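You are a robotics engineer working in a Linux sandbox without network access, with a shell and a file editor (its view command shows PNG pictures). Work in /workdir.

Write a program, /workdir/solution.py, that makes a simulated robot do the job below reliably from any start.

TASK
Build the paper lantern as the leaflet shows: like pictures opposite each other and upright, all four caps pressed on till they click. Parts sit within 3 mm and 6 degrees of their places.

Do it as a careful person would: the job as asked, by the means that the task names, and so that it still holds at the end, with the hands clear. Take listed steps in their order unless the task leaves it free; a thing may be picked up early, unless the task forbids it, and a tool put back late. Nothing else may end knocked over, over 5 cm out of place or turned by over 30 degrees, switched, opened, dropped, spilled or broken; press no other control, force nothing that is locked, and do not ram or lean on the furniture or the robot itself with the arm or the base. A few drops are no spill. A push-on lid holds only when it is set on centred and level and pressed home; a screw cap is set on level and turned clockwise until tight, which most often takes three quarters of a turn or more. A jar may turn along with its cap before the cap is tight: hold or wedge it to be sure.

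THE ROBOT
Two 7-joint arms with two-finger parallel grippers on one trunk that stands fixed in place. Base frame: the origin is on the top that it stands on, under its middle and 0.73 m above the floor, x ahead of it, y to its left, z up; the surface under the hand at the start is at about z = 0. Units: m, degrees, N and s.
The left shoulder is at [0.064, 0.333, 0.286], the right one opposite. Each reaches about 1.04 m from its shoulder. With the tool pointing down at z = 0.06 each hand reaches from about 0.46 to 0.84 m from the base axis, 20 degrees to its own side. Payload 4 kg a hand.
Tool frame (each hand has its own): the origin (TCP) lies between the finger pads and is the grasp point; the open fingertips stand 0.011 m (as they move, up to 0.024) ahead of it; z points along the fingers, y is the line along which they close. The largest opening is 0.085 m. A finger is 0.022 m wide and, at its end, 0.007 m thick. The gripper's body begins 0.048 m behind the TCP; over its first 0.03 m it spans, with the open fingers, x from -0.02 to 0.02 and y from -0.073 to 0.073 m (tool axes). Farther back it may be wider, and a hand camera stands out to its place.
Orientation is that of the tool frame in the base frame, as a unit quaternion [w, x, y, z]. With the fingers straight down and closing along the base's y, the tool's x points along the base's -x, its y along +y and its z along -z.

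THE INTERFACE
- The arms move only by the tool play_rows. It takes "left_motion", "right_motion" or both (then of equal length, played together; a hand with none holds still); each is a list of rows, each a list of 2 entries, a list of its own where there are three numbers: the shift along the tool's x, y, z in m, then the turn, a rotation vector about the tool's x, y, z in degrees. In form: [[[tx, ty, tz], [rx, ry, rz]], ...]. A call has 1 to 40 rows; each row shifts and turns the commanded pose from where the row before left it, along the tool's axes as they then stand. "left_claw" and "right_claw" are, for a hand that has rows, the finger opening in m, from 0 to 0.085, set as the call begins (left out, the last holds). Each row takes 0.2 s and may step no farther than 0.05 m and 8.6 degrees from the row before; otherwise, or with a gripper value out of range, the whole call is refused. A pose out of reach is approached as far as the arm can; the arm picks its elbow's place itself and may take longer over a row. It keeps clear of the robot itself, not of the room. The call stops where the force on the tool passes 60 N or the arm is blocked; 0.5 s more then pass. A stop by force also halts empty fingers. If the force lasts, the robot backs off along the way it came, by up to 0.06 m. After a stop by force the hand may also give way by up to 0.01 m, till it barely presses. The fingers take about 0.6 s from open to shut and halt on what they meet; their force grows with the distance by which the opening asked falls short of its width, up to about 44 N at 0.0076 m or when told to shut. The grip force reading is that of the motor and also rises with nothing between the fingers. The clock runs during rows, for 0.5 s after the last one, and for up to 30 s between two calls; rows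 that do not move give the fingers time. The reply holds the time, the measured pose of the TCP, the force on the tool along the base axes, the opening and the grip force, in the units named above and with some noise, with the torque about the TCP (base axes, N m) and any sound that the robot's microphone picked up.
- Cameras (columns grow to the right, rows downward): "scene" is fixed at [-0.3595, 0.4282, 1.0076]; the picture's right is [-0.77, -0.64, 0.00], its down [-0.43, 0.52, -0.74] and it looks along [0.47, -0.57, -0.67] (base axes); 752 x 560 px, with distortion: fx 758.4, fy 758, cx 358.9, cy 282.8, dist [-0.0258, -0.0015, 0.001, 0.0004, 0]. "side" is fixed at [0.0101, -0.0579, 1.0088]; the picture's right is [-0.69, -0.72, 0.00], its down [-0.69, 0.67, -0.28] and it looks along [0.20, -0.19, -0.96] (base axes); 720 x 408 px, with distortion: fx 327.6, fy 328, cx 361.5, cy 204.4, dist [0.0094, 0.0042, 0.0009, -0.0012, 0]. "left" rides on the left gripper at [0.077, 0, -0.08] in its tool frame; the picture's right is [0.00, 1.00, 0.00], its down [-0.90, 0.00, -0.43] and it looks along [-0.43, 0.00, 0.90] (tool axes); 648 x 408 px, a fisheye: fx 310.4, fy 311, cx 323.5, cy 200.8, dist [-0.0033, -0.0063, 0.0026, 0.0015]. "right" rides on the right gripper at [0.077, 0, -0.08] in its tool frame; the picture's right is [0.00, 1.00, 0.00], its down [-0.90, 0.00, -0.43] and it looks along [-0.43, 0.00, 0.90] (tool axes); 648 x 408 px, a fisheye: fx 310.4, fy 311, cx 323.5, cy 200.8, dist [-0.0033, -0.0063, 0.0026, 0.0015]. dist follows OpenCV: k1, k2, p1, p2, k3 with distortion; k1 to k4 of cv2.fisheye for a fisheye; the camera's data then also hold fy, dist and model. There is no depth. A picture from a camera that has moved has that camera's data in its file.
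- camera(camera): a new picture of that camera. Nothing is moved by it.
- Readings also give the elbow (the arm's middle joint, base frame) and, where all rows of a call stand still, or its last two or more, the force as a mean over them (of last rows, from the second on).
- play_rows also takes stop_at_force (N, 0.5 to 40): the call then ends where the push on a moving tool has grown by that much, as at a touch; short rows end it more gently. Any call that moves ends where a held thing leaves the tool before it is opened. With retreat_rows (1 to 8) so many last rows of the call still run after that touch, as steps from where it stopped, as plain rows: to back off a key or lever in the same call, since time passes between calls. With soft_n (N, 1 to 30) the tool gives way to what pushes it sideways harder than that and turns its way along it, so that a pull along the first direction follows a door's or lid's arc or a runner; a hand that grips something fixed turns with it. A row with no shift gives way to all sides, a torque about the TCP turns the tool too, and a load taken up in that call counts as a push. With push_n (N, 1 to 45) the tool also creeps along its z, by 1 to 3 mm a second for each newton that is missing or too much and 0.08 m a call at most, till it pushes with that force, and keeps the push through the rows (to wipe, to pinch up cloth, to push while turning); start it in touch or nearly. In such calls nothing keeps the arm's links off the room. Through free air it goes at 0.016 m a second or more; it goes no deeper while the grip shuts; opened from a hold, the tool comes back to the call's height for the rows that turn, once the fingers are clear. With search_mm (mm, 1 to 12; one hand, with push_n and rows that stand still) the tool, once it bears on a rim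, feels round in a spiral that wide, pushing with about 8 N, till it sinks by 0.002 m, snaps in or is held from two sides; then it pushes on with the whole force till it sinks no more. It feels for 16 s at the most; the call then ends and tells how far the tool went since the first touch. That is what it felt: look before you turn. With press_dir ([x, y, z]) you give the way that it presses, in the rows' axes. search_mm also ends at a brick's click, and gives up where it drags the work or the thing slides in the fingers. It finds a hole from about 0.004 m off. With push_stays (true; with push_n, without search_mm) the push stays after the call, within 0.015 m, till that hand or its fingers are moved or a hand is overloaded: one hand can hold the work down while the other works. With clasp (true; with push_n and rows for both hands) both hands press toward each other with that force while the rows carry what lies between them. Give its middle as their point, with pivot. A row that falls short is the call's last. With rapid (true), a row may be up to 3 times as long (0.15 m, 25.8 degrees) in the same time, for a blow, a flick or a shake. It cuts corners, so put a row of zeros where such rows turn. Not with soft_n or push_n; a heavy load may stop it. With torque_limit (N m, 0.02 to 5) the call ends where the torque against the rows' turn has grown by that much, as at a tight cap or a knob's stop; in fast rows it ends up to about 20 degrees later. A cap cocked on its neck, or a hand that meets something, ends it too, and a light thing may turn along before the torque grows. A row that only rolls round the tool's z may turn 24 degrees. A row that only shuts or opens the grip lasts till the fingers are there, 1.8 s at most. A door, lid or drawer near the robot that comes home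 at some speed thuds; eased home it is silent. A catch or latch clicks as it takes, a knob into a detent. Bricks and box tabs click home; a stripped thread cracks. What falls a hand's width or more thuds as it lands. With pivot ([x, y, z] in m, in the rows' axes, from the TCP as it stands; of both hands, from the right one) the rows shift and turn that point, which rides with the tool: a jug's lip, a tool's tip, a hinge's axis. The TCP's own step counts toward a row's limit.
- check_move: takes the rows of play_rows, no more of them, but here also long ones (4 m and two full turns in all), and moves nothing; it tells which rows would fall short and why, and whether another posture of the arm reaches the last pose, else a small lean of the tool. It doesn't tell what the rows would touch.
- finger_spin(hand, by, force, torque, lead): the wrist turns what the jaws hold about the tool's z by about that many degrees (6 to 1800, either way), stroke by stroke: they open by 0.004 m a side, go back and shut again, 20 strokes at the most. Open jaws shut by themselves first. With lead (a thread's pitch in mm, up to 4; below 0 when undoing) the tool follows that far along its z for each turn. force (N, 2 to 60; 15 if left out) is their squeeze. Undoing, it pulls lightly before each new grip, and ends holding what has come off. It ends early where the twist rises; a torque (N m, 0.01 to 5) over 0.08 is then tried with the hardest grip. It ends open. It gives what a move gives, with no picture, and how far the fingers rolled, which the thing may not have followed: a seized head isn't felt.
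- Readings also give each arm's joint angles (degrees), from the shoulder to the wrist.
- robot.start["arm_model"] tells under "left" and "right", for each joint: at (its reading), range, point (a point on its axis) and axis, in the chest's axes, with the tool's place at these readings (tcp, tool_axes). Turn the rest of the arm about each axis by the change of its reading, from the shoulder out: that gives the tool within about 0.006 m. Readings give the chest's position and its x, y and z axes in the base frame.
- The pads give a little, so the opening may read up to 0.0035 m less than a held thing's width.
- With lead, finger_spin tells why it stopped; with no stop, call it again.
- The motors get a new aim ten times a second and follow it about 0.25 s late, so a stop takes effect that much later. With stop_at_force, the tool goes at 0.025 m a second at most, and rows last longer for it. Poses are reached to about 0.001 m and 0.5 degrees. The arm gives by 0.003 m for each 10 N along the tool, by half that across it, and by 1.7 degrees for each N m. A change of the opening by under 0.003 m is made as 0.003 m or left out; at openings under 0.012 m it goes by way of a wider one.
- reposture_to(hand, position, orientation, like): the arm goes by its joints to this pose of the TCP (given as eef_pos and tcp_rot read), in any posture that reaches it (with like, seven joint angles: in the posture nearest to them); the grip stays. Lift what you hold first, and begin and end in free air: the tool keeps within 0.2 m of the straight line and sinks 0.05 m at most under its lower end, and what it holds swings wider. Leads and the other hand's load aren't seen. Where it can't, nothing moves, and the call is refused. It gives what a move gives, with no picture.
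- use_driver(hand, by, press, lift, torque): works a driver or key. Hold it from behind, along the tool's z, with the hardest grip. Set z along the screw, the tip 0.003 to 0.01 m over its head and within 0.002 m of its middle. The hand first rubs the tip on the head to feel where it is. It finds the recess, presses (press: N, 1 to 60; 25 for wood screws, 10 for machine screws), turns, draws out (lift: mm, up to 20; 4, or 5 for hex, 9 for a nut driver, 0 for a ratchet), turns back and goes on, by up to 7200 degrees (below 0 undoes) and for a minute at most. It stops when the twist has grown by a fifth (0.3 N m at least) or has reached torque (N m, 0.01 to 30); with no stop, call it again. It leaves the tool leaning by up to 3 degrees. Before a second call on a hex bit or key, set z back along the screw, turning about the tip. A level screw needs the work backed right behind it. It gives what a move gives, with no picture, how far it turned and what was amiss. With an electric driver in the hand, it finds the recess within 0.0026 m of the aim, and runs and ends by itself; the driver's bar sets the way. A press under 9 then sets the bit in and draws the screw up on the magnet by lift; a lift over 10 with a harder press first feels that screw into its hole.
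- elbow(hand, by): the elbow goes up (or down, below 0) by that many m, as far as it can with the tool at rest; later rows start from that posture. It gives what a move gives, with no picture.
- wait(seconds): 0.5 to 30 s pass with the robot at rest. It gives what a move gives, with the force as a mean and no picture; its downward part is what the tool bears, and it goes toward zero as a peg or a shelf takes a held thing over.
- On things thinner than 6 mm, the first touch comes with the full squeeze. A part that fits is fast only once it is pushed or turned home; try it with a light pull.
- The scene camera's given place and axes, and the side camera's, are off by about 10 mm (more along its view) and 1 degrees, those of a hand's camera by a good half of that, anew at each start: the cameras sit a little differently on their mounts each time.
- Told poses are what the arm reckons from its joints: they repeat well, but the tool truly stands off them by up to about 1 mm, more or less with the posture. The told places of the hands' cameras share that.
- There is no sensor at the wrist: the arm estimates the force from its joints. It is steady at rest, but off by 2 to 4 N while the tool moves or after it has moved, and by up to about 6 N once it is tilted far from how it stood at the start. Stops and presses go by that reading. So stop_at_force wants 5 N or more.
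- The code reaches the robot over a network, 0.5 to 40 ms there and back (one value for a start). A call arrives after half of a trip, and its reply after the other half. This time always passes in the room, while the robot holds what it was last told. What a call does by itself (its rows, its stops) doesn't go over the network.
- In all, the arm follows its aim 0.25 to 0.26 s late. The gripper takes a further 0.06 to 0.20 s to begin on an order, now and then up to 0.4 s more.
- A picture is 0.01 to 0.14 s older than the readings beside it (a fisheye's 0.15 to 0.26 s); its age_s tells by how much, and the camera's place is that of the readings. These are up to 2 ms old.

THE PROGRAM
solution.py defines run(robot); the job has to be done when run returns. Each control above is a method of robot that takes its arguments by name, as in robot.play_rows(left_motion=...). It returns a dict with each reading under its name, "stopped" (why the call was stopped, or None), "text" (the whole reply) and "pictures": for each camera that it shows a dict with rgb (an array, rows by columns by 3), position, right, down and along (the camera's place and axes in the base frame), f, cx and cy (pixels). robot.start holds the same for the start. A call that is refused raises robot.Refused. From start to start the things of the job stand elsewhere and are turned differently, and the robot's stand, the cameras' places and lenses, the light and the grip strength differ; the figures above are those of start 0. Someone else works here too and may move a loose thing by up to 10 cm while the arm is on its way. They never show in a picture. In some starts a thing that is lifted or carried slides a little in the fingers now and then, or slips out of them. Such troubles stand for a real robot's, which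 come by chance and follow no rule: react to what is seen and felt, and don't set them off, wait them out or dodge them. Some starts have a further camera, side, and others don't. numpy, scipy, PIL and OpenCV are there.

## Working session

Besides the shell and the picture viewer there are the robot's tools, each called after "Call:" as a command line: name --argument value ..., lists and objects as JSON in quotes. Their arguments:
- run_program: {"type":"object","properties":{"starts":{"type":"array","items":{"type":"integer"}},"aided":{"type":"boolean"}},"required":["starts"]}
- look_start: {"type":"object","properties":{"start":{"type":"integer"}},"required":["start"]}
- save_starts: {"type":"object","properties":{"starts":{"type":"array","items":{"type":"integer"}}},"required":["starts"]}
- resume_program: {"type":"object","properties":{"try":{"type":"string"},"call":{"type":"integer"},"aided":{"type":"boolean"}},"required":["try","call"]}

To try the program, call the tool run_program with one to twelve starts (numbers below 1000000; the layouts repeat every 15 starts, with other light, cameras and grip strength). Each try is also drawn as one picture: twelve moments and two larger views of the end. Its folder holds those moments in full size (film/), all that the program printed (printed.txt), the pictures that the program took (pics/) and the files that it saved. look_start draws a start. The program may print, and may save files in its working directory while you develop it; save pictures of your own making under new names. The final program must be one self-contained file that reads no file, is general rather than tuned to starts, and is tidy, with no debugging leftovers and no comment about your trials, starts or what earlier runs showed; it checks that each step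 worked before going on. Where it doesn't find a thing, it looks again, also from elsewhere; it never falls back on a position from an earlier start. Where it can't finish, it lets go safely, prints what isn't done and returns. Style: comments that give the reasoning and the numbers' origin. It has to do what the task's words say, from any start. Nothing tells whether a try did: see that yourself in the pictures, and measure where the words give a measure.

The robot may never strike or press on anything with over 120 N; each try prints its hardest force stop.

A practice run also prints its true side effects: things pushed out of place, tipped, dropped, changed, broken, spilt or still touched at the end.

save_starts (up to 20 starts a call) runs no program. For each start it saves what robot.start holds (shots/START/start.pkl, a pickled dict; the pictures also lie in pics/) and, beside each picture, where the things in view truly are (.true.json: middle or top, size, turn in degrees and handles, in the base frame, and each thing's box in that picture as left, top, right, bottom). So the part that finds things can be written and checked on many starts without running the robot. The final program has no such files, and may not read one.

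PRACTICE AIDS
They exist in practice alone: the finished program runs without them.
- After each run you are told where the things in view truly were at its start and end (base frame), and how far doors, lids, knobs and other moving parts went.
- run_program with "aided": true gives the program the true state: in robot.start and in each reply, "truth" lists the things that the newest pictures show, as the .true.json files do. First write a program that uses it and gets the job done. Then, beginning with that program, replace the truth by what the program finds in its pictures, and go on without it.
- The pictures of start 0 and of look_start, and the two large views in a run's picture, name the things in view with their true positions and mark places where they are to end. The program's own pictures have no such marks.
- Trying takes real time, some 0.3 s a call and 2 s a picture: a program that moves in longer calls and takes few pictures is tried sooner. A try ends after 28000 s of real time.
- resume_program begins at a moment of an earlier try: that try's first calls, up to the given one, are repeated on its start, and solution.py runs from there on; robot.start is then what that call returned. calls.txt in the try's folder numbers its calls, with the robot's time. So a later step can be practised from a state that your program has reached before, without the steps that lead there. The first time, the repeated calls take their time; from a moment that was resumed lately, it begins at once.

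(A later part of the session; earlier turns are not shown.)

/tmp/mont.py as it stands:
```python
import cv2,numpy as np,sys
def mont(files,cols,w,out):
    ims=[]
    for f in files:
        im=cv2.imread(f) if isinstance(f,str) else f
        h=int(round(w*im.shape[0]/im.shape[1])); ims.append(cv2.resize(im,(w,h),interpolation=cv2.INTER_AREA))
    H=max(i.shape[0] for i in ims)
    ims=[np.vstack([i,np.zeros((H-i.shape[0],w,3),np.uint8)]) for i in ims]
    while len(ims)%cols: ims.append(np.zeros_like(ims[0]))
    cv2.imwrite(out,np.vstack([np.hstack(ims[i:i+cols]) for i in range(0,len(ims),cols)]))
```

```bash
cd /workdir && cat src/30_vision.py
```

```text
# ----------------------------------------------------------------------------------------- seeing

# Every picture sets its own exposure and white balance, so colours are taken relative to the blue
# table in the same picture, as logarithms: lightness, warmth (red over blue) and greenness.
# Each range is (starts, full, full, ends) and was read off pictures under many lights.
ANY = (-99, -98, 98, 99)
COLOURS = {
    'table': ((-1.6, -1.2, 0.3, 0.5), (-0.45, -0.3, 0.18, 0.32), (-0.12, -0.07, 0.07, 0.12)),
    'brown': ((-99, -98, -0.45, -0.25), (0.3, 0.48, 0.92, 1.06), (-0.25, -0.18, 0.0, 0.04)),
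    'hole': ((-99, -98, -1.35, -1.0), ANY, ANY),
    'orange': ((-1.8, -1.4, 0.05, 0.25), (0.88, 1.04, 1.6, 1.9), (-0.16, -0.1, 0.03, 0.08)),
    'wood': ((-1.2, -0.7, 98, 99), (0.3, 0.45, 1.1, 1.3), (-0.045, -0.01, 0.16, 0.22)),
    'white': ((-0.35, 0.05, 98, 99), (0.18, 0.3, 0.62, 0.74), (-0.12, -0.07, 0.08, 0.13)),
    'toadstool': ((-2.5, -2.0, 0.1, 0.4), (0.9, 1.15, 98, 99), (-99, -98, -0.25, -0.13)),
    'flame': ((-1.5, -1.0, 98, 99), (0.7, 1.0, 98, 99), ANY),
    'fir': ((-2.8, -2.3, -0.1, 0.2), (-0.4, -0.2, 0.7, 0.9), (0.12, 0.22, 98, 99)),
}
SHADING = (0.03, 0.08)      # change of brightness from pixel to pixel that is above the grain, and that is an edge
COARSE = 4          # masks are worked out on every fourth pixel


def sample(image, pixels):
    """Values of an image at fractional pixels (rows, columns, 2). Masks are kept in bytes and read 0 to 1."""
    values = cv2.remap(image, pixels.astype(np.float32), None, cv2.INTER_LINEAR, borderMode=cv2.BORDER_CONSTANT)
    return values / np.float32(255) if image.dtype == np.uint8 else values


class View:
    """One picture of a hand's fisheye camera.

    told is where the arm reckons the camera to be; the hand's mount error comes on top of that.
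    robot_balls are the parts of the robot that may stand in the picture.
    """

    def __init__(self, picture, hand, robot_balls):
        self.hand, self.robot_balls, self.rgb = hand, robot_balls, picture['rgb']
        self.told = shift(*picture['position'])
        self.told[:3, :3] = Rotation.from_matrix(
            np.array([picture['right'], picture['down'], picture['along']]).T).as_matrix()
        self.focus = np.array([picture['f'], picture['fy']])
        self.centre = np.array([picture['cx'], picture['cy']])
        self.bend = np.r_[np.array(picture['dist'])[::-1], 1]
        rows, columns = self.rgb.shape[:2]
        self.grid = np.stack(np.meshgrid(np.arange(0, columns, COARSE), np.arange(0, rows, COARSE)), -1) + 1.5
        self.grid_local = np.float32(self.rays(self.grid).reshape(-1, 3) @ self.pose[:3, :3])
        self.clear = self.not_robot()
        smooth = cv2.GaussianBlur(self.rgb.astype(np.float32), (0, 0), 0.7) + 4      # 4 tames the grain in the dark
        blue = np.where(self.clear > 127, smooth[..., 2] - smooth[..., 0], 0)
        table = blue > max(0.6 * np.percentile(blue, 98), 6)
        self.useful = table.mean() > 0.015
        self.image = smooth / (np.median(smooth[table], 0) if self.useful else np.float32((110, 136, 154)))
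        self.masks = {}

    @property
    def pose(self):
        return self.told @ self.hand.mount

    @property
    def eye(self):
        return place_of(self.pose)

    def pixels(self, points):
        local = (points - self.eye) @ self.pose[:3, :3]
        side = np.hypot(local[..., 0], local[..., 1]) + 1e-12
        angle = np.minimum(np.arctan2(side, local[..., 2]), 1.5)
        return local[..., :2] * (angle * np.polyval(self.bend, angle ** 2) / side)[..., None] * self.focus + self.centre

    def rays(self, pixels):
        flat = (pixels - self.centre) / self.focus
        angle = bent = length(flat)
        for _ in range(4):
            angle = bent / np.polyval(self.bend, angle ** 2)
        local = np.concatenate([unit(flat) * np.sin(angle)[..., None], np.cos(angle)[..., None]], -1)
        return local @ self.pose[:3, :3].T

    @property
    def grid_rays(self):
        return self.grid_local @ np.float32(self.pose[:3, :3].T)

    def enlarge(self, coarse):
        mask = cv2.resize(np.uint8(coarse.reshape(self.grid.shape[:2]) * 255), None, fx=COARSE, fy=COARSE)
        return mask[:len(self.rgb), :self.rgb.shape[1]]

    def not_robot(self):
        """Mask of where the picture shows the room: not the robot, and not the black rim round the lens."""
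        toward = self.robot_balls[:, :3] - self.eye
        reach = (toward ** 2).sum(1) - (self.robot_balls[:, 3] + self.hand.doubt) ** 2
        hidden = (self.grid_rays @ np.float32(toward[reach > 0]).T > np.sqrt(reach[reach > 0])).any(-1)
        return self.enlarge(~hidden & (length(self.grid - self.centre).ravel() < 0.97 * self.centre[0]))

    def colour(self, name):
        """Mask of the pixels that have a colour, or one of a tuple of colours."""
        if isinstance(name, tuple) and name not in self.masks:
            self.masks[name] = np.max([self.colour(one) for one in name], 0)
        if name not in self.masks:
            red, green, blue = np.moveaxis(np.log(self.image), -1, 0)
            features = (red + green + blue) / 3, red - blue, green - (red + blue) / 2
            mask = np.prod([np.interp(f, span, (0, 1, 1, 0)) for f, span in zip(features, COLOURS[name])], 0)
            if name == 'brown':         # its shaded sides are too dark to show much hue
                mask = np.maximum(mask, np.interp(features[0], (-1.6, -1.2), (1, 0))
                                  * np.interp(features[1], (0.2, 0.35), (0, 1)))
            self.masks[name] = np.uint8(mask * 255)
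        return self.masks[name]

    def unexplained(self, things, table=None):
        """Mask of where the picture shows neither the robot nor one of these things, nor what is off the table."""
        shown = cast(self.eye, self.grid_rays, things)[1] < 0
        if table is not None:
            shown &= cast(self.eye, self.grid_rays, [table])[1] >= 0
        return np.minimum(self.clear, cv2.erode(self.enlarge(shown), np.ones((5, 5))))

    def sees(self, points, things):
        """Whether points on the surface of these things are in sight."""
        toward = points - self.eye
        free = cast(self.eye, unit(toward), things)[0] > length(toward) - 0.002
        return free & (sample(self.clear, self.pixels(points)[None])[0] > 0.9)


def pieces_of(things):
    return [(thing, solid) for thing in things for solid in thing.solids]


def cast(eye, rays, things):
    """For each ray: how far off the first solid is, and its number in pieces_of (-1 for none)."""
    depth, first = np.full(len(rays), np.inf), np.full(len(rays), -1)
    for number, (thing, solid) in enumerate(pieces_of(things)):
        toward = place_of(thing.pose @ solid.frame) - eye
        reach = toward @ toward - solid.half @ solid.half
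        near = np.flatnonzero(rays @ toward > (np.sqrt(reach) if reach > 0 else -np.inf))
        if len(near):
            normals = solid.faces[:, :3] @ thing.pose[:3, :3].T
            outside = normals @ (eye - thing.place) + solid.faces[:, 3]
            closing = rays[near] @ normals.T
            crossing = -outside / np.where(closing == 0, 1e-12, closing)
            enters = np.where(closing < 0, crossing, -np.inf).max(1)
            leaves = np.where(closing >= 0, crossing, np.inf).min(1)
            hit = (0 < enters) & (enters < np.minimum(leaves, depth[near]))
            depth[near[hit]], first[near[hit]] = enters[hit], number
    return depth, first


def outline(view, group, things, spacing=3.0):
    """Points on the outlines of a group of things where the picture should change colour.

    Gives the points, the outward normals in the picture and the colours within and without. A cap that
    has strayed may lie on the crown or the base, from which only its shading sets it off.
    """
    pieces, eye = pieces_of(things), view.eye
    points, normals, numbers = [], [], []
    for number, (thing, solid) in enumerate(pieces):
        if thing not in group or solid.colour == 'flame':
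            continue
        corners = carry(thing.pose, solid.points)
        ahead = unit(unit(corners - eye).mean(0))
        depth = (corners - eye) @ ahead
        if depth.min() < 0.005:
            continue
        across = unit(np.cross(ahead, view.pose[:3, 0]))
        flat = (corners - eye) @ np.array([np.cross(across, ahead), across]).T / depth[:, None]
        ring = corners[ConvexHull(flat, qhull_options='QJ').vertices]
        sides = np.roll(ring, -1, 0) - ring
        marks = np.r_[0, np.cumsum(length(view.pixels(ring + sides) - view.pixels(ring)) + 1e-9)]
        at = np.interp(np.arange(spacing / 2, marks[-1], spacing), marks, np.arange(len(marks)))
        side = at.astype(int)
        along = ring[side] + sides[side] * (at - side)[:, None]
        tangent = unit(view.pixels(along + 1e-4 * unit(sides[side])) - view.pixels(along))
        points.append(along)
        normals.append(np.c_[tangent[:, 1], -tangent[:, 0]])
        numbers.append(np.full(len(along), number))
    if not points:
        return np.zeros((0, 3)), np.zeros((0, 2)), np.zeros((2, 0), str)
    points, normals, numbers = np.vstack(points), np.vstack(normals), np.concatenate(numbers)
    probes = view.pixels(points) + normals * np.array([-0.7, 1.0, 3.0])[:, None, None]
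    depth, first = (a.reshape(3, -1) for a in cast(eye, view.rays(probes).reshape(-1, 3), things))
    colours = np.array([solid.colour for _, solid in pieces] + ['table'])
    distance = length(points - eye)
    shown = (first[0] == numbers) & (depth[1:] > distance - 0.004).all(0) & (sample(view.clear, probes) > 0.9).all(0)
    owners = np.array([thing for thing, _ in pieces] + [None])
    shaded = np.array([thing.kind == 'cap' and thing.strayed for thing, _ in pieces])[numbers]
    shown &= ((colours[first[1:]] != colours[numbers]) | shaded & (owners[first[1:]] != owners[numbers])).all(0)
    return points[shown], normals[shown], colours[np.array([numbers, first[2]])[:, shown]]


def edges(view, points, normals, colours, reach):
    """Across each outline point: offsets in pixels, and how much each looks like the edge.

    An edge is a peak of the colour gradient at which the colour within gives way to the one without.
    """
    steps = np.arange(-reach - 3, reach + 3.1, 0.5)
    lines = view.pixels(points)[:, None] + steps[:, None] * normals[:, None]
    profile, (own, other) = sample(view.image, lines), np.zeros((2,) + lines.shape[:2])
    for masks, names in zip((own, other), colours):
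        for name in np.unique(names):
            masks[names == name] = sample(view.colour(name), lines[names == name])
    slope = length(np.roll(profile, -1, 1) - np.roll(profile, 1, 1))
    before, after = np.roll(slope, 1, 1), np.roll(slope, -1, 1)
    peak = (slope > before) & (slope >= after)
    offsets = steps + 0.25 * (before - after) / np.where(peak, before + after - 2 * slope, -1)

    def within(mask):
        return np.maximum(np.roll(mask, 3, 1), np.roll(mask, 5, 1))

    change = within(own - other) - np.minimum(np.roll(own - other, -3, 1), np.roll(own - other, -5, 1))
    strength = np.clip(change, 0, 1) * (0.35 + 0.65 * within(own)) * slope / (slope + 0.05)
    shading = np.interp(slope / (length(profile) + 0.1), SHADING, (0, 0.6)) * within(own)
    strength = peak * np.where(np.equal(*colours)[:, None], shading, strength)
    return offsets[:, 6:-6], (strength * (sample(view.clear, lines) > 0.9))[:, 6:-6]


def filling(views, group, things):
    """Of the pixels in which a group of things should show, the share that has their colours, and their number."""
    owners, right, total = np.array([thing for thing, _ in pieces_of(things)]), 0.0, 0.0
    for view in views:
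        near = np.flatnonzero(cast(view.eye, view.grid_rays, group)[1] >= 0)
        shown = owners[cast(view.eye, view.grid_rays[near], things)[1]]
        for thing in set(group) & set(shown):
            pixels = view.grid.reshape(1, -1, 2)[:, near[shown == thing]]
            clear = sample(view.clear, pixels)
            right, total = right + (clear * sample(view.colour(thing.shades), pixels)).sum(), total + clear.sum()
    return right / max(total, 1), total * COARSE ** 2


def sensitivity(view, points, normals, frame):
    """Pixels that each point moves along its normal per shift and turn (radians) of a frame."""
    here = view.pixels(points)
    push = np.stack([((view.pixels(points + 1e-5 * axis) - here) * normals).sum(1) / 1e-5
                     for axis in frame[:3, :3].T], 1)
    return np.c_[push, np.cross(carry(inverse(frame), points), push)]


# How far things may be off, along and about the axes of a frame.
FLAT = (0.01, 0.01, 0, 0, 0, 6)         # on the table
FREE = (0.01, 0.01, 0.01, 8, 8, 8)      # lying on other things
STEADY = (0.002, 0.002, 0, 0, 0, 1)     # on the table, and seen before
MOUNT = (0.006, 0.006, 0.01, 1, 1, 1)   # a hand's camera, by the robot's description
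BLUR = 0.5      # pixels by which an edge may seem to lie too far out or in
WORTH = 0.3     # of one outline point, against an error of one pixel: neighbours share their errors
FEW = 6         # so many outline points tell as much as no evidence
SPECK = 400     # so few pixels of a thing tell nothing about it


class Guess:
    """Things that move together and may be off by spread; the frame's axes are the table's unless given.

    A fit leaves here how many points of their outline are in sight, and the share that met an edge.
    """

    def __init__(self, things, spread=FLAT, frame=None):
        self.things, self.spread = things, spread
        self.local = inverse(things[0].pose) @ (shift(*things[0].middle) if frame is None else frame)
        self.points, self.share = 0, 0.0

    @property
    def frame(self):
        return self.things[0].pose @ self.local


def fit(views, guesses, things, reach=8, hands=()):
    """Moves the guessed things until their outlines lie on the edges in the pictures.

    Edges are sought within reach pixels. The mounts of the cameras of hands are fitted too, and so
    is the width that blur adds to each outline, which would else pass for nearness.
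    Gives the first guess back.
    """
    spreads = np.array([guess.spread for guess in guesses] + [MOUNT] * len(hands), float)
    spreads = np.c_[spreads[:, :3], np.radians(spreads[:, 3:]), np.full(len(spreads), BLUR)]
    total = np.zeros(spreads.shape)
    for reach in (reach, max(3, reach // 2), 3):
        found = []
        for view, (number, guess) in itertools.product(views, enumerate(guesses)):
            points, normals, colours = outline(view, guess.things, things)
            if len(points):
                moves = np.zeros((len(points),) + spreads.shape)
                moves[:, number, :6], moves[:, number, 6] = sensitivity(view, points, normals, guess.frame), 1
                if view.hand in hands:
                    moves[:, len(guesses) + hands.index(view.hand), :6] = -sensitivity(view, points, normals, view.pose)
                found.append(((moves * spreads).reshape(len(points), -1), *edges(view, points, normals, colours, reach),
                              np.full(len(points), number)))
        if not found:
            return guesses[0]
        moves, offsets, strength, numbers = (np.concatenate(column) for column in zip(*found))
        step, each = np.zeros(spreads.size), np.arange(len(moves))
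        for width in np.repeat(np.geomspace(reach / 1.5, 0.7, 6), 2):
            weights = strength / (1 + ((offsets - (moves @ step)[:, None]) / width) ** 2) ** 2
            best = weights.argmax(1)
            weight = weights[each, best] * WORTH
            step = np.linalg.solve(moves.T @ (moves * weight[:, None]) + np.eye(len(step)),
                                   moves.T @ (weight * offsets[each, best]) - total.ravel())
        total[:, :6] += step.reshape(spreads.shape)[:, :6]
        changes = step.reshape(spreads.shape) * spreads
        for guess, change in zip(guesses, changes):
            move_group(guess.things, guess.frame @ nudge(change) @ inverse(guess.local))
        for hand, change in zip(hands, changes[len(guesses):]):
            hand.mount = hand.mount @ nudge(change)
    met = ((strength > 0.2) & (np.abs(offsets - (moves @ step)[:, None]) < 1.3)).any(1)
    for number, guess in enumerate(guesses):
        guess.points = (numbers == number).sum()
        guess.share = met[numbers == number].sum() / max(1, guess.points)
    return guesses[0]


def agreement(views, guess, things):
    """How well a fitted guess agrees with the pictures, from 0 to 1.

    A thing in its true place reaches 0.55 or more. Where little of its outline stands out, its
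    colour has to speak alone.
    """
    share = (guess.share * guess.points + 0.8 * FEW) / (guess.points + FEW)
    return share * filling(views, guess.things, things)[0]


def best_fit(views, group, things, ways, frame=None, bonus=0.1, enough=0.8):
    """Fits a group in several ways, keeps the best and gives its agreement.

    A way is a start pose for the group's first thing, a spread and a reach. The first way is the
    likeliest: it is kept if it agrees well enough, or unless another agrees better by bonus.
    """
    results = []
    for start, spread, reach in ways:
        move_group(group, start)
        guess = fit(views, [Guess(group, spread, frame)], things, reach)
        results.append((agreement(views, guess, things), group[0].pose))
        if results[0][0] > enough:
            break
    score, pose = max(results, key=lambda result: result[0] + bonus * (result is results[0]))
    move_group(group, pose)
    return score


class Map:
    """Pictures laid onto level planes, to search for things whose place is not known."""

    def __init__(self, views, known, middle, radius, cell=0.004, table=None):
        self.views, self.cell, self.layers = [view for view in views if view.useful], cell, {}
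        self.open = [view.unexplained(known, table) for view in self.views]
        steps = np.arange(-radius, radius + cell / 2, cell)
        self.places = np.stack(np.meshgrid(middle[0] + steps, middle[1] + steps), -1)

    def layer(self, colour, height):
        """Share of the views that show this colour at each cell; near views count more."""
        if (colour, height) not in self.layers:
            points = np.dstack([self.places, np.full(self.places.shape[:2], height)])
            seen, total = (0.02 if colour == 'table' else 0.0), 0.025        # hidden cells are most likely table
            for view, mask in zip(self.views, self.open):
                pixels = view.pixels(points)
                weight = sample(mask, pixels) * (0.4 / length(points - view.eye)) ** 3
                seen, total = seen + weight * sample(view.colour(colour), pixels), total + weight
            self.layers[colour, height] = (np.zeros(points.shape[:2]) + seen / total).astype(np.float32)
        return self.layers[colour, height]

    def table(self):
        """The table as a thing: the smallest rectangle round the largest patch that was seen to have its colour."""
        _, patches, sizes, _ = cv2.connectedComponentsWithStats(np.uint8(self.layer(('table',), 0.0) > 0.7))
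        patch = self.places[patches == 1 + sizes[1:, cv2.CC_STAT_AREA].argmax()]
        middle, size, yaw = cv2.minAreaRect(np.float32(patch))
        return Thing('table', on_table(*middle, yaw), solids=[block((*size, FILM), (0, 0, -FILM), 'table')])

    def bare_spots(self):
        """Places with only table within 0.07 m, those nearest to the middle of the map first."""
        size = 2 * round(0.07 / self.cell) + 1
        spots = self.places[cv2.blur(self.layer('table', 0.0), (size, size)) > 0.7]
        return spots[np.argsort(length(spots - self.places.mean((0, 1))))]

    def candidates(self, group, count):
        """Best poses for a group of things that is modelled at the origin, with their scores.

        A cut through a solid has the solid's colour from every side, so cuts at a few heights
        make the pattern; a band of table round it tells a thing from a part of a larger one.
        """
        pieces = [(thing, solid) for thing, solid in pieces_of(group) if solid.colour != 'flame' and not solid.mark]
        corners = [carry(thing.pose, solid.points) for thing, solid in pieces]
        size = int(length(np.vstack(corners)[:, :2]).max() / self.cell) + 8
        fine = np.stack(np.meshgrid(*[(np.arange(-3 * size - 1, 3 * size + 2)) * self.cell / 3] * 2), -1)
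        cuts = {}
        for colour in {solid.colour for _, solid in pieces}:
            heights = np.concatenate([c[:, 2] for c, (_, solid) in zip(corners, pieces) if solid.colour == colour])
            for share in (0.3, 0.8) if np.ptp(heights) > 0.04 else (0.7,):
                height = round(heights.min() + share * np.ptp(heights), 3)
                points = np.dstack([fine, np.full(fine.shape[:2], height)])
                cuts[colour, height] = np.any([solid.holds(carry(inverse(thing.pose), points))
                                               for thing, solid in pieces if solid.colour == colour], 0)
        footprint = np.zeros(fine.shape[:2], np.uint8)
        for c in corners:
            if c[:, 2].min() < 0.005:
                cv2.fillConvexPoly(footprint, cv2.convexHull(np.int32(c[:, :2] * 3 / self.cell + 3 * size + 1.5)), 1)
        away = cv2.distanceTransform(1 - footprint, cv2.DIST_L2, 5) / 3
        cuts['table', 0.0] = (away > 1.5) & (away < 5)
        yaws = np.arange(0, PERIODS.get(group[0].kind, 1), np.degrees(1.5 / size))
        best, best_yaw = np.zeros(self.places.shape[:2]), np.zeros(self.places.shape[:2])
        for yaw in yaws:
            spin, score = cv2.getRotationMatrix2D((3 * size + 1,) * 2, -yaw, 1), 1
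            for key, cut in cuts.items():
                pattern = cv2.resize(cv2.warpAffine(np.float32(cut), spin, cut.shape), (2 * size + 1,) * 2,
                                     interpolation=cv2.INTER_AREA)
                match = cv2.matchTemplate(np.pad(self.layer(*key), size), pattern / pattern.sum(), cv2.TM_CCORR)
                score = score * np.maximum(match, 0) ** (2 if key[0] == 'table' else 1)
            best_yaw[score > best] = yaw
            best = np.maximum(best, score)
        found = []
        for _ in range(count):
            at = np.unravel_index(best.argmax(), best.shape)
            found.append((on_table(*self.places[at], best_yaw[at]), best[at] ** (1 / len(cuts))))
            best[length(self.places - self.places[at]) < max(0.018, 0.3 * size * self.cell)] = 0
        return found

    def landings(self, thing, things, top, count=3):
        """Likeliest poses of a thing that fell, on the table or on other things, below the height top.

        Chance poses are let down and scored by the colour that they take in, less that round them.
        Every other one passes through the model to the table, or it would hardly find a tight place.
        The best of each attitude are varied by less and less; colour alone can't tell which is right.
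        """
        chance, core, cell = np.random.default_rng(0), thing.core(), self.cell
        hull = np.vstack([solid.points[::1 + 2 * solid.round] for solid in thing.solids] + [core])
        halo = core[chance.integers(len(core), size=800)] + 0.02 * unit(chance.normal(size=(800, 3)))
        halo = halo[gaps_to([Thing(thing.kind, np.eye(4))], halo, 0, table=False) > 0.008][:len(core)]
        shades = tuple(shade for shade in thing.shades if shade != 'hole')
        volume = np.dstack([self.layer(shades, height) for height in np.arange(cell / 2, top, cell)])
        eye = np.r_[self.places.mean((0, 1)), 50.0]
        downward = unit(np.c_[self.places.reshape(-1, 2), np.zeros(volume[..., 0].size)] - eye)
        ground = np.maximum(0, eye[2] + cast(eye, downward, things)[0] * downward[:, 2]).reshape(volume.shape[:2])

        def cells(points):
            at = np.int32((points - np.r_[self.places[0, 0] - cell / 2, 0]) / cell)[..., (1, 0, 2)]
            return tuple(np.moveaxis(np.clip(at, 0, np.array(volume.shape) - 1), -1, 0))

        def rate(turns, places, borne):
            points = (np.vstack([hull, halo]) - core.mean(0)) @ np.swapaxes(turns.as_matrix(), 1, 2)
            points[..., :2] += places[:, None]
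            heights = (borne[:, None] * ground[cells(points)[:2]] - points[..., 2])[:, :len(hull)].max(1)
            points[..., 2] += heights[:, None]
            shown = volume[cells(points[:, len(hull) - len(core):])]
            return heights, shown[:, :len(core)].mean(1) - 0.5 * shown[:, len(core):].mean(1)

        volume *= np.arange(cell / 2, top, cell) > ground[..., None]
        found = []
        for _ in range(count):
            weights = cv2.blur(volume.max(2), (3, 3)).clip(0).ravel().astype(float) ** 6 + 1e-12
            seeds = self.places.reshape(-1, 2)[chance.choice(weights.size, 3000, p=weights / weights.sum())]
            turns = Rotation.from_quat(chance.normal(size=(len(seeds), 4)))
            turns = Rotation.from_matrix([flattened(m) if n % 3 else m for n, m in enumerate(turns.as_matrix())])
            places = seeds - turns.apply(core[chance.integers(len(core), size=len(seeds))] - core.mean(0))[:, :2]
            borne, best = np.arange(len(seeds)) % 2, None
            for spread in (0, *np.geomspace(1, 0.15, 6)):
                if spread:
                    parents = np.concatenate(best).repeat(30)
                    noise = chance.normal(size=(len(parents), 5)) * (0.008, 0.008, 0.1, 0.1, 0.2) * spread
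                    noise[::30] = 0
                    turns = Rotation.from_rotvec(noise[:, 2:]) * turns[parents]
                    places, borne = places[parents] + noise[:, :2], borne[parents]
                heights, scores = rate(turns, places, borne)
                order = np.argsort(-scores)
                attitudes = (np.abs(turns.as_matrix()[:, 2]).argmax(1) + 3 * borne)[order]
                best = [order[attitudes == attitude][:15] for attitude in dict.fromkeys(attitudes)]
            middles = []
            for n, *_ in best:
                middle = np.r_[places[n], heights[n]]
                if scores[n] >= 0.7 * scores.max() and all(length(middle - other) > 0.015 for other in middles):
                    middles.append(middle)
                    found.append(nudge(np.r_[middle, turns[n].as_rotvec()]) @ shift(*-core.mean(0)))
            volume[length(self.places - places[order[0]]) < 0.6 * np.ptp(core, axis=0).max() + 0.01] = 0
        return found
```

```bash
cd /workdir && ls -la dev/ && for i in 5 6 7 8 9; do echo "--- exp$i"; head -c 1500 dev/exp$i.py; done
```

```text
total 456
drwxr-xr-x 6 agent agent   4096 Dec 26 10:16 .
drwxr-xr-x 9 agent agent   4096 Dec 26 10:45 ..
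drwxr-xr-x 2 agent agent   4096 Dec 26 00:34 __pycache__
-rw-r--r-- 1 agent agent   1722 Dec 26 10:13 bench_find.py
-rw-r--r-- 1 agent agent   1314 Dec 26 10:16 bench_land.py
-rwxr-xr-x 1 agent agent    220 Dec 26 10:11 bf.sh
-rwxr-xr-x 1 agent agent    220 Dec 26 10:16 bl.sh
-rwxr-xr-x 1 agent agent    164 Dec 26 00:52 build.sh
-rw-r--r-- 1 agent agent   2584 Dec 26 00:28 cam0.py
-rw-r--r-- 1 agent agent   7998 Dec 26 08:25 common.py
-rw-r--r-- 1 agent agent   1391 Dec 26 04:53 drop.py
-rw-r--r-- 1 agent agent    550 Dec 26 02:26 ed.py
-rw-r--r-- 1 agent agent   3115 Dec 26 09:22 exp10.py
-rw-r--r-- 1 agent agent   1100 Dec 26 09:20 exp11.py
-rw-r--r-- 1 agent agent   1913 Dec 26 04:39 exp2.py
-rw-r--r-- 1 agent agent   1688 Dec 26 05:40 exp3.py
-rw-r--r-- 1 agent agent    557 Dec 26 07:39 exp4.py
-rw-r--r-- 1 agent agent   1081 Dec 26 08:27 exp5.py
-rw-r--r-- 1 agent agent    693 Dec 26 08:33 exp6.py
-rw-r--r-- 1 agent agent   1556 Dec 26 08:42 exp7.py
-rw-r--r-- 1 agent agent   2511 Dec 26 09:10 exp8.py
-rw-r--r-- 1 agent agent   1785 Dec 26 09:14 exp9.py
-rw-r--r-- 1 agent agent   4059 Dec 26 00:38 exp_full_aided.py
-rw-r--r-- 1 agent agent   2223 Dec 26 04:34 exp_panel.py
drwxr-xr-x 2 agent agent   4096 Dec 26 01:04 extra_truth
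-rw-r--r-- 1 agent agent  50470 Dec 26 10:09 falls.pkl
-rw-r--r-- 1 agent agent   1486 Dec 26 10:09 falls.py
-rw-r--r-- 1 agent agent    849 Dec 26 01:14 feas.py
-rw-r--r-- 1 agent agent   1890 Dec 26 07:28 judge.py
drwxr-xr-x 2 agent agent   4096 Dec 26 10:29 lay
-rw-r--r-- 1 agent agent    884 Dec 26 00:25 layouts.py
-rw-r--r-- 1 agent agent   6482 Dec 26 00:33 lib0.py
-rw-r--r-- 1 agent agent    511 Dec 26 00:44 mont.py
-rw-r--r-- 1 agent agent   1149 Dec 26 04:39 resume.py
-rw-r--r-- 1 agent agent   1134 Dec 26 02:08 slides.py
-rw-r--r-- 1 agent agent 124193 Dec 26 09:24 solution_ctx_start.py
-rw-r--r-- 1 agent agent 124193 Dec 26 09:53 solution_run048.py
drwxr-xr-x 2 agent agent   4096 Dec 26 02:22 src_v1
-rw-r--r-- 1 agent agent   5567 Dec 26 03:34 trace.py
--- exp5


def _run(robot):
    cell = restored(robot, '024_start3', 190); hand = cell.hands[1]
    part = [p for p in cell.all('panel') if p.strayed][0]
    x, y, _ = part.middle
    tool = on_table(x, y, 86, fingertips(0.08) + 0.0054) @ DOWN
    hand.go(shift(z=0.05) @ tool, 0.08)
    hand.settle(shift(z=0.003) @ tool); hand.play([STILL] * 3)
    print('before', hand.reading('opening'), hand.reading('contact_force'), _truth('panel'))
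    hand.creep(shift(z=-0.004) @ tool, 3)
    print('pressed', place_of(hand.tool), hand.reading('contact_force'), _truth('panel'))
    for move, yaw, push in (((-0.03, 0, 0), 0, 0), ((0, 0.02, 0), 0, 0), ((0, 0, 0), 30, 0), ((0.02, -0.01, 0), -20, 5), ((-0.02, 0, 0), -20, 10), ((0.0, 0.01, 0), 10, 3)):
        t = shift(*move) @ hand.tool @ turn('z', -yaw)
        hand.play(rows_through([hand.tool, *spaced([hand.tool, t], 0.006, 4)]) + [STILL] * 2, **({'push_n': push} if push else {}))
        print('moved', move, yaw, push, place_of(hand.tool), round(yaw_of(hand.tool)), hand.reading('contact_force'), _truth('panel'))
    hand.steady_look()
--- exp6


def _run(robot):
    cell = Cell(robot); cell.survey(); cell.inspect('panel')
    b = Builder(cell)
    move = best_move(cell.hands[:1], cell.all('panel'), cell.base.seats['panel']); hand = move.hand
    b.fetch(move)
    # lean it toward +y over the open table and let go
    pose = on_table(0.45, 0.17, 0, 0.004) @ turn('x', -35)
    for twin in (0, 180):
        try: hand.go(shift(z=0.03) @ pose @ turn('z', twin) @ hand.grip); break
        except OutOfReach: pass
    hand.straight(shift(z=-0.03) @ hand.tool, 0.01); hand.held = None
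    hand.set_fingers(0.04); hand.straight(hand.tool @ shift(z=-0.05), 0.01)
    hand.park(); hand.steady_look(); print(_truth('panel'), _LOG['spy'].n)
--- exp7


def _run(robot):
    cell = restored(robot, '034_start0', 147); hand = cell.hands[1]
    cell.things = [t for t in cell.things if t.kind != 'panel' or t.host]
    (c, yaw, _), = _truth('panel')
    L, H, SIG = 0.104, 0.002, _SIG
    G = on_table(c[0], c[1], yaw - 180) @ shift(-L / 2)
    def tool(theta, rho, opening, along=0.0, sink=0.0, side=1):
        return (shift(z=-sink) @ G @ turn('y', -theta) @ shift(L + along, 0, H) @ turn('y', rho) @ turn('x', -SIG) @ shift(0, -0.011 * np.sign(SIG), 0) @ turn('z', 90 * side) @ DOWN
                @ shift(0, side * opening / 2, -fingertips(opening)))
    flush = lambda opening: np.degrees(np.arcsin((0.0054 - H) / opening))
    def show(what): print(what, place_of(hand.tool), 'lean %.0f' % lean_of(hand.tool), hand.reading('contact_force'), hand.reading('opening'), hand.reading('grasp_force'), _truth('panel'))
    op = 0.082
    hand.go(tool(0, flush(op), op, 0.006, -0.04), op)
    hand.settle(tool(0, flush(op), op, 0.006, -0.001)); show('hover')
    last = tool(0, flush(op), op, -0.004, -0.001); hand.settle(last); show('pushed')
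    def step(target, opening=None):
        nonlocal last
        hand.play(rows_through([last, *spaced([last, target], 0.005, 2)]), opening); last = target
    step(tool(0, flush(op), op, -0.004, 0.003)); show('pressed')
    for theta in (0, 0, 1, 2, 4, 6, 9, 12, 16, 22, 30, 40, 50):
        G = G @ shift(-0.0025); op -= 0.0032 * (theta < 20)
        step(tool(theta, flush(op), op, -0.004, 0.003), op); sho--- exp8


def _run(robot):
    cell = restored(robot, '034_start0', 147); hand = cell.hands[1]
    cell.things = [t for t in cell.things if t.kind != 'panel' or t.host]
    rack = cell.all('panel rack')[0]
    def truth():
        T = robot.r.camera(camera='scene').get('truth')
        return [(x['centre'], x['yaw'], x['tilt']) for x in T if ('panel' in x['name'] and (x['centre'][1] > 0.08 or 'rack' in x['name']))]
    def show(what): print(what, place_of(hand.tool), 'lean %.0f' % lean_of(hand.tool), hand.reading('contact_force'), hand.reading('opening'), truth())
    op = 0.05
    def tool(sheet, half, gap): return sheet @ shift(-half - 0.011, 0, gap + fingertips(op)) @ DOWN
    def follow(poses, pace):
        hand.play(rows_through([hand.tool, *spaced([hand.tool, *poses], pace)]))
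    def land(sheet, half):
        hand.go(tool(sheet, half + 0.008, 0.04), op); hand.settle(tool(sheet, half + 0.008, 0.012))
        hand.feel(tool(sheet, half + 0.008, -0.005), 8); show('touch')
        ground = hand.tool[2, 3] - fingertips(op)
        print('ground', ground)
        return ground
    (c, yaw, _), = _truth('panel'); print(c, yaw, rack.place, yaw_of(rack.pose))
    sheet = on_table(c[0], c[1], 180 + wrap(yaw, 90))
    g = land(sheet, 0.052); hand.settle(tool(sheet, 0.06, g + 0.002))
    end = on_table(0.29, c[1], 180 + wrap(yaw_of(rack.pose), 90))
    follow([tool(sheet, 0.052, g + 0.002), tool(end, 0.052, g + 0.002)], 0.008); show('pushed')
    hand.straight(shift(0.005, 0, 0.05) @ ha--- exp9


def _run(robot):
    cell = restored(robot, '034_start0', 147); hand = cell.hands[1]
    cell.things = []
    def truth():
        T = robot.r.camera(camera='scene').get('truth')
        return [(x['centre'], x['yaw'], x['tilt']) for x in T if ('panel' in x['name'] and (x['centre'][1] > 0.04 or 'rack' in x['name']))]
    def show(what): print(what, np.round(place_of(hand.tool) * 1000, 1), 'lean %.1f' % lean_of(hand.tool), hand.reading('contact_force'), hand.reading('opening'), truth())
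    g = -0.0011
    for mode, op, lean, gap in _VARIANTS:
        (c, yaw, tilt), (rc, ryaw, _) = truth()
        print('variant', mode, op, lean, gap)
        wall = on_table(c[0], c[1], -90 + wrap(yaw, 90)) @ shift(0.065)
        def arc(theta, advance, short=0.0):
            p = carry(wall @ shift(advance) @ turn('y', theta), [(-0.13 + short, 0, gap)])[0]
            at = shift(*p) @ shift(z=g) @ turn('z', yaw_of(wall)) @ turn('y', -lean)
            if mode == 'side': return at @ shift(-0.011, 0, fingertips(op)) @ DOWN
            if mode == 'pad': return at @ shift(op / 2, 0, fingertips(op)) @ turn('z', 90) @ DOWN
            return at @ shift(-0.0065, 0, fingertips(op)) @ turn('z', 90) @ DOWN
        hand.straight(shift(z=0.1 - hand.tool[2, 3]) @ hand.tool); hand.play([STILL] * 3, op)
        hand.straight(shift(z=0.05) @ arc(0, -0.008))
        hand.straight(shift(z=0.02) @ arc(0, -0.008)); hand.settle(arc(0, -0.008)); last = hand.tool
        for t, a in [(0, -0.003), (0, 0), (0, 0.0
```

```bash
cd /workdir && cat dev/exp10.py dev/resume.py dev/drop.py dev/common.py; ls runs | tail -40
```

```text
OP = 0.04
TIP = np.array([(x, 0, fingertips(OP) - 0.0005) for x in (-0.011, 0.011)])
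def at_edge(tilt, roll):
    turned = turn('y', -3) @ DOWN
    corners = carry(turned, TIP)
    return shift(-corners[:, 0].max(), 0, -corners[:, 2].min()) @ turned

def _run(robot):
    cell = restored(robot, '034_start0', 147); lifter, stop = cell.hands
    cell.things = [t for t in cell.things if t.kind != 'panel' or t.host]
    def truth():
        T = robot.r.camera(camera='scene').get('truth')
        return [(x['centre'], x['yaw'], x['tilt']) for x in T if ('panel' in x['name'] and x['centre'][1] > 0.08)]
    def show(what): print(what, *[(np.round(place_of(h.tool) * 1000, 1), h.reading('contact_force')) for h in cell.hands], truth())
    (c, yaw, _), = truth()
    sheet = on_table(c[0], c[1], -90 + wrap(yaw, 90)) @ shift(0.065)
    def pick(hand, frame, tilt):
        poses = [frame @ at_edge(tilt, r) for r in (90, 270)]
        return max(poses, key=lambda p: hand.arm.slack(hand.arm.solve(p)))
    S = pick(stop, sheet @ turn('z', 180) @ shift(-0.005), _TILT[0]); L = pick(lifter, sheet @ shift(-0.135), _TILT[1])
    lifter.go(shift(0, 0.1, 0.15) @ L, OP)
    stop.reposture(stop.raised(40, stop.arm.solve(S)[6]))
    stop.travel(shift(z=0.04) @ S, OP); stop.settle(shift(z=0.012) @ S); stop.feel(shift(z=-0.008) @ S, 7); show('stop down')
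    print(lifter.can_follow([shift(z=0.04) @ L, L]))
    lifter.straight(shift(z=0.04) @ L); lifter.settle(shift(z=0.012) @ L); lifter.feel(shift(z=-0.008) @ L, 7); show('lifter down')
    lifter.play([STILL] * 3); show('rest')
    ground = lifter.tool[2, 3] - L[2, 3] + 0.0003 * lifter.reading('contact_force')[2]; print('ground', ground)
    L = shift(z=ground + 0.0008) @ L; lifter.settle(L); show('raised')
    ahead = sheet[:3, 0]
    lifter.feel(shift(*0.025 * ahead) @ L, 8); lifter.play([STILL] * 3); show('touched')
    went = (place_of(lifter.tool) - place_of(L)) @ ahead; print('went', went)
    L = shift(*went * ahead) @ L
    pivot = shift(z=ground) @ sheet @ shift(went - 0.005)
    tip = pivot @ shift(-0.13, 0, 0.002)
    def arc(t, press=_PRESS):
        return pivot @ shift(0.003 * np.sin(np.radians(t))) @ turn('y', t) @ shift(-0.13 + press, 0, 0.002) @ turn('y', -t - _LEAN * np.sin(np.pi * (t / 90) ** 1.5)) @ inverse(tip) @ L
    last = lifter.tool
    for ts in ([0], [3, 6, 9], range(12, 22, 3), *[[t, t + 3] for t in range(27, 67, 6)]):
        poses = [arc(t) for t in ts]
        lifter.play(rows_through([last, *poses]) + [STILL] * 2); last = poses[-1]; show((ts[-1], np.round(carry(inverse(pivot @ turn('y', ts[-1])) @ lifter.tool @ inverse(L), [place_of(tip)])[0] * 1000, 1), lifter.reading('opening'), lifter.reading('grasp_force')))
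    poses = [arc(t) for t in np.linspace(66, 90, 13)[1:]]
    away = [shift(*(0.1 * ahead + (0, 0, 0.05)) * s) @ stop.tool for s in np.linspace(0, 1, 13)]
    r = cell.call('play_rows', left_motion=rows_through([last, *poses]), right_motion=rows_through(away)); print(r['stopped']); show(90)
    lifter.straight(shift(z=0.03) @ lifter.tool, 0.004); show('free'); robot.wait(seconds=1); show('end')


# ===== development: go on from a saved model =====
def restored(robot, run, n):
    shots = _pk.load(open('/workdir/runs/%s/shots.pkl' % run, 'rb'))['shots']
    s = [x for x in shots if x['n'] <= n and x['cam'] != 'scene'][-1]
    start = dict(_pk.load(open('/workdir/shots/0/start.pkl', 'rb'))); start.update(robot.start); robot.start = start
    c = Cell(robot); c.readings = robot.last = robot.wait(seconds=0.5); T = []
    for k, p, pic, host in s['things']: t = Thing(k, p.copy()); t.picture = pic; T.append(t)
    c.things = T
    for t, x in zip(T, s['things']):
        if x[3] is not None: t.seat = Seat(T[x[3]], inverse(T[x[3]].pose) @ t.pose, 0.014); t.seat = c.seat_of(t) or t.seat
        t.strayed = t.pose[2, 2] < 0.95
    for h, m in zip(c.hands, s['mounts']): h.mount = m.copy(); h.doubt = 0.003
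    g = np.array([(x, y) for x in np.arange(0.1, 0.6, 0.02) for y in np.arange(-0.6, 0.6, 0.02)]); c.spots = g[np.argsort(length(g - (0.4, 0)))]
    return c
def _truth(name, far=0.02):
    return [(x['centre'], x['yaw'], x['tilt']) for x in _LOG['spy'].r.camera(camera='scene').get('truth') if name in x['name'] and x['tilt'] > 3]


# ===== development: let parts fall on purpose =====
import zlib as _zl
_DROP = {'rng': None, 'count': 0}
_play = Hand.play
def _dropping(self, rows, opening=None, **guards):
    if _DROP['rng'] is None:
        _DROP['rng'] = np.random.default_rng(_zl.crc32(str(self.cell.robot.start['left_joint angles']).encode() + self.cell.robot.start['pictures']['scene']['rgb'].tobytes()[:5000]))
    names = [_sys._getframe(i).f_code.co_name for i in (1, 2, 3)]
    if self.held is not None and names == ['travel', 'go', 'deliver'] and not self.held.strayed and _DROP['count'] < _MOST:
        kind = self.held.kind
        if _DROP['rng'].uniform() < _CHANCE.get(kind, 0):
            k = int(_DROP['rng'].uniform(0.05, 0.9) * len(rows)); _DROP['count'] += 1
            _play(self, rows[:k]) if k else None
            print('NOTE dropping', kind, 'at', place_of(self.tool), 'call', _LOG['spy'].n)
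            try: return _play(self, rows[k:k + 3] + [STILL] * 2, HANDLING[kind].width + 0.008)
            finally:
                _LOG['spy'].r.wait(seconds=2)
                print('NOTE lies', [(x['centre'], x['tilt']) for x in _LOG['spy'].r.camera(camera='scene').get('truth') or [] if _NAMES[kind] in x['name'] and 'rack' not in x['name'] and not any(length(t.middle - x['centre']) < 0.008 for t in self.cell.all(kind))])
    return _play(self, rows, opening, **guards)
Hand.play = _dropping
import sys,pickle,json,glob,time,os; sys.path.insert(0,'/workdir'); sys.path.insert(0,'/workdir/dev')
from solution import *
from mont import mont
np.set_printoptions(precision=3,suppress=True,linewidth=200)
NAMES={'lantern base':'base','battery candle':'candle','grooved post':'post','toadstool panel':'panel','fir panel':'panel','crown frame':'crown','post cap':'cap','panel rack':'panel rack','paper lantern leaflet':'leaflet'}
def truth_things(L,racks=True):
    T=[]
    for t in L:
        k=NAMES.get(t['name'])
        if not k: continue
        c=t['centre']; th=Thing(k,on_table(c[0],c[1],t['yaw'],c[2]-t['size'][2]/2 if k in('post','panel') or c[2]>0.04 and k!='leaflet' else 0))
        if k=='panel': th.picture=t['name'].split()[0]
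        T.append(th)
    P=[t for t in T if t.kind=='post']
    if racks and len(P)==4:
        xy=np.array([p.place[:2] for p in P]); d=np.linalg.svd(xy-xy.mean(0))[2][0]
        T.append(Thing('post rack',on_table(*xy.mean(0),np.degrees(np.arctan2(d[1],d[0])))))
    return T
def seat_up(T):
    for t in T:
        R=[r for r in T if r.kind==t.kind+' rack']
        if R: t.seat=Seat(R[0],inverse(R[0].pose)@t.pose,SEATS[R[0].kind][t.kind][1])
    return T
def layout(s):
    seen={}
    files=[f for ss in range(s%15,60,15) for f in glob.glob(f'/workdir/shots/{ss}/pics/*.true.json')]
    L=[t for f in files for t in json.load(open(f))['things']]
    for f in glob.glob('/workdir/dev/extra_truth/%d_*.json'%(s%15)): L+=json.load(open(f))
    for t in L:
        if not any(k[0]==t['name'] and np.linalg.norm(np.array(k[1])-t['centre'])<0.01 for k in seen): seen[(t['name'],tuple(t['centre']))]=t
    return truth_things(list(seen.values()))
def draw(view,things,scale=2,im=None,col=(255,0,255)):
    if im is None: im=cv2.resize(view.rgb,None,fx=scale,fy=scale,interpolation=cv2.INTER_CUBIC)[:,:,::-1].copy()
    for th in things:
        for s in th.solids:
            P=carry(th.pose,s.points); eye=place_of(view.pose); d=unit(P.mean(0)-eye); a=unit(np.cross(d,[0.3,0.5,0.8])); b=np.cross(d,a)
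            r=P-eye; z=r@d
            if z.min()<=0.001: continue
            h=ConvexHull(np.c_[r@a/z,r@b/z]).vertices
            for i,j in zip(h,np.roll(h,1)):
                uv=view.pixels(np.linspace(P[i],P[j],8)); cv2.polylines(im,[np.int32(((uv+.5)*scale-.5)*16)],False,col,1,cv2.LINE_AA,4)
    return im
_m=pickle.load(open('/workdir/shots/0/start.pkl','rb'))
ARMS={k:Arm(_m['arm_model'][k],np.array(_m['chest position'])) for k in('left','right')}
class FakeHand:
    def __init__(s): s.mount=np.eye(4); s.doubt=0.007
def tool_of(st,h):
    w,x,y,z=st[h+'_tcp_rot']; T=shift(*st[h+'_eef_pos']); T[:3,:3]=Rotation.from_quat([x,y,z,w]).as_matrix(); return T
def mkview(d,hands):
    h=d['cam']; st=d['state']; B=[]
    for k,a in ARMS.items():
        hb=hand_balls(st[k+'_opening']); p,r=a.balls(np.array(st[k+'_joint angles'])*a.signs,hb); p[:len(hb)]=carry(tool_of(st,k),hb[:,:3])
        B+=[np.c_[p,r],np.c_[np.linspace(a.foot,a.shoulder,8),np.full(8,0.05)]]
    for a,b,r in Room.MAST: B.append(np.c_[np.linspace(a,b,25),np.full(25,r)])
    return View(d,hands[h],np.vstack(B))
def classim(v):
    C={'table':(255,128,0),'brown':(0,0,255),'orange':(0,200,255),'wood':(0,255,0),'white':(255,0,255)}
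    im=sum(v.colour(k)[...,None]/255*np.array(c) for k,c in C.items())
    return np.uint8(np.clip(im,0,255)*(0.3+0.7*v.clear[...,None]/255))
def full_layout(s):
    T=layout(s)
    if not any(t.kind=='panel rack' for t in T):
        P=[t for t in T if t.kind=='panel']; c=np.mean([p.place for p in P],0); T.append(Thing('panel rack',on_table(c[0],c[1],yaw_of(P[0].pose))))
    return seat_up(T)
PARK={'left':np.array([70,5,0,75,0,100,0.]),'right':np.array([-70,5,0,75,0,100,0.])}

class PlanHand:
    def __init__(s,side,T): s.side=side; s.arm=ARMS[side]; s.T=T; s.held=None; s.avoids=lambda t:False
    def room(s,without=(),planning=True):
        o='left' if s.side=='right' else 'right'; P={'left':np.array([75,5,0,75,0,100,0.]),'right':np.array([-75,5,0,75,0,100,0.])}
        return Room(s.arm,[t for t in s.T if t not in without],ARMS[o],P[o])
def load(run):
    d=pickle.load(open(f'/workdir/runs/{run}/shots.pkl','rb'))
    F=sorted([f for f in os.listdir(f'/workdir/runs/{run}/pics') if f.endswith('.png') and not f.startswith('000')],key=lambda f:int(f.split('_')[0]))
    d['shots']=[s for s in d['shots'] if s['cam']!='scene']; F=[f for f in F if 'scene' not in f and 'side' not in f]; F=F[len(F)-len(d['shots']):]
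    for s,f in zip(d['shots'],F): s['run']=run; s['file']='pics/'+f; assert s['cam'] in f,(s['n'],f)
    return {s['n']:s for s in d['shots'] if s['cam'] in('left','right')}
def shot(s):
    H={k:FakeHand() for k in('left','right')}
    for k,m in zip(H,s['mounts']): H[k].mount=m.copy(); H[k].doubt=0.003
    d=dict(s); d['rgb']=cv2.imread(f"/workdir/runs/{s['run']}/{s['file']}")[:,:,::-1].copy()
    T=[]
    for k,p,pic,host in s['things']: t=Thing(k,p.copy()); t.picture=pic; T.append(t)
    for t,x in zip(T,s['things']):
        if x[3] is not None: t.seat=Seat(T[x[3]],inverse(T[x[3]].pose)@t.pose,0.014)
    return mkview(d,H),T
def dots(view,group,things,im,scale=2):
    p,n,c=outline(view,group,things)
    if len(p):
        off,st=edges(view,p,n,c,3); met=((st>0.2)&(np.abs(off)<1.3)).any(1)
        for uv,m in zip(view.pixels(p),met): cv2.circle(im,tuple(np.int32((uv+.5)*scale-.5).tolist()),1,(0,255,0) if m else (0,0,255),-1)
    return im
def cell_at(s):
    """A Cell with the model and readings of a saved shot; its robot cannot move."""
    class R: pass
    r=R(); r.start=dict(_m); r.start.update(s['state']); r.Refused=RuntimeError
    c=Cell(r); v,T=shot(s); c.things=T
    for h,m,k in zip(c.hands,s['mounts'],s['held']):
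        h.mount=m.copy(); h.doubt=0.003
        if k is not None: h.held=T[k]; h.grip=inverse(T[k].pose)@h.tool
    for t in T:
        if t.host is not None: t.seat=c.seat_of(t) or t.seat
        t.strayed=t.pose[2,2]<0.95
    g=np.array([(x,y) for x in np.arange(0.1,0.6,0.02) for y in np.arange(-0.6,0.6,0.02)]); c.spots=g[np.argsort(length(g-(0.4,0)))]
    return c
def views_of(S,ns,c):
    H={h.side:h for h in c.hands}; V=[]
    for n in ns:
        d=dict(S[n]); d['rgb']=cv2.imread(f"/workdir/runs/{d['run']}/{d['file']}")[:,:,::-1].copy(); V.append(mkview(d,H))
    return V
def table_of(S):
    ns=list(S); first=[n for n in ns if S[n]['tag'].endswith('fetch')]; c=cell_at(S[max(n for n in ns if n<first[0])])
    return Map(views_of(S,ns[:20],c),c.things,(0.3,0),1.1,0.01).table()
def plain_views(run,lo,hi,c):
    """Views of a run without trace: the arm is reckoned from the camera's pose."""
    V=[]
    for f in sorted(glob.glob(f'/workdir/runs/{run}/pics/*.json'),key=lambda f:int(os.path.basename(f).split('_')[0])):
        n,side=os.path.basename(f)[:-5].split('_')[:2]
        if lo<=int(n)<=hi and side in('left','right'):
            d=json.load(open(f)); d['rgb']=cv2.imread(f[:-5]+'.png')[:,:,::-1].copy(); h=[h for h in c.hands if h.side==side][0]
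            cam=shift(*d['position']); cam[:3,:3]=np.array([d['right'],d['down'],d['along']]).T
            rel=shift(0.077,0,-0.08); a=np.radians(25.5); rel[:3,:3]=np.array([[0,1,0],[-np.cos(a),0,-np.sin(a)],[-np.sin(a),0,np.cos(a)]]).T
            tool=cam@inverse(rel); B=[]
            for x in c.hands:
                hb=hand_balls(0.085); p,r=x.arm.balls(x.arm.solve(tool) if x is h else x.parked,hb); B+=[np.c_[p,r],np.c_[np.linspace(x.arm.foot,x.arm.shoulder,8),np.full(8,0.05)]]
            for a,b,r in Room.MAST: B.append(np.c_[np.linspace(a,b,25),np.full(25,r)])
            v=View(d,h,np.vstack(B)); v.n=int(n); V.append(v)
    return V
def laid_out(s):
    """The cell of a layout as it was known at the first fetch."""
    r,n,pose,half=pickle.load(open('/workdir/dev/lay/lay%d.pkl'%s,'rb')); c=cell_at(load(r)[n])
    c.table=Thing('table',pose,solids=[block((*(2*half[:2]),FILM),(0,0,-FILM),'table')]); c.border=[border_of(c.table,*c.all('leaflet'))]
    return c
037_start0
038_start0
039_start2008
039_start2009
039_start2010
039_start2011
039_start2012
039_start2013
039_start2018
039_start2020
040_start0
041_start0
042_start0
043_start0
044_start0
045_start0
046_start0
047_start0
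048_start1008
048_start1009
048_start1010
048_start1011
048_start1012
048_start1013
048_start1014
048_start1015
049_start1008
049_start1009
049_start1014
050_start1009
051_start1009
052_start1009
053_start2014
053_start2015
053_start2016
053_start2017
053_start2019
053_start2021
053_start2022
053_start2025
```

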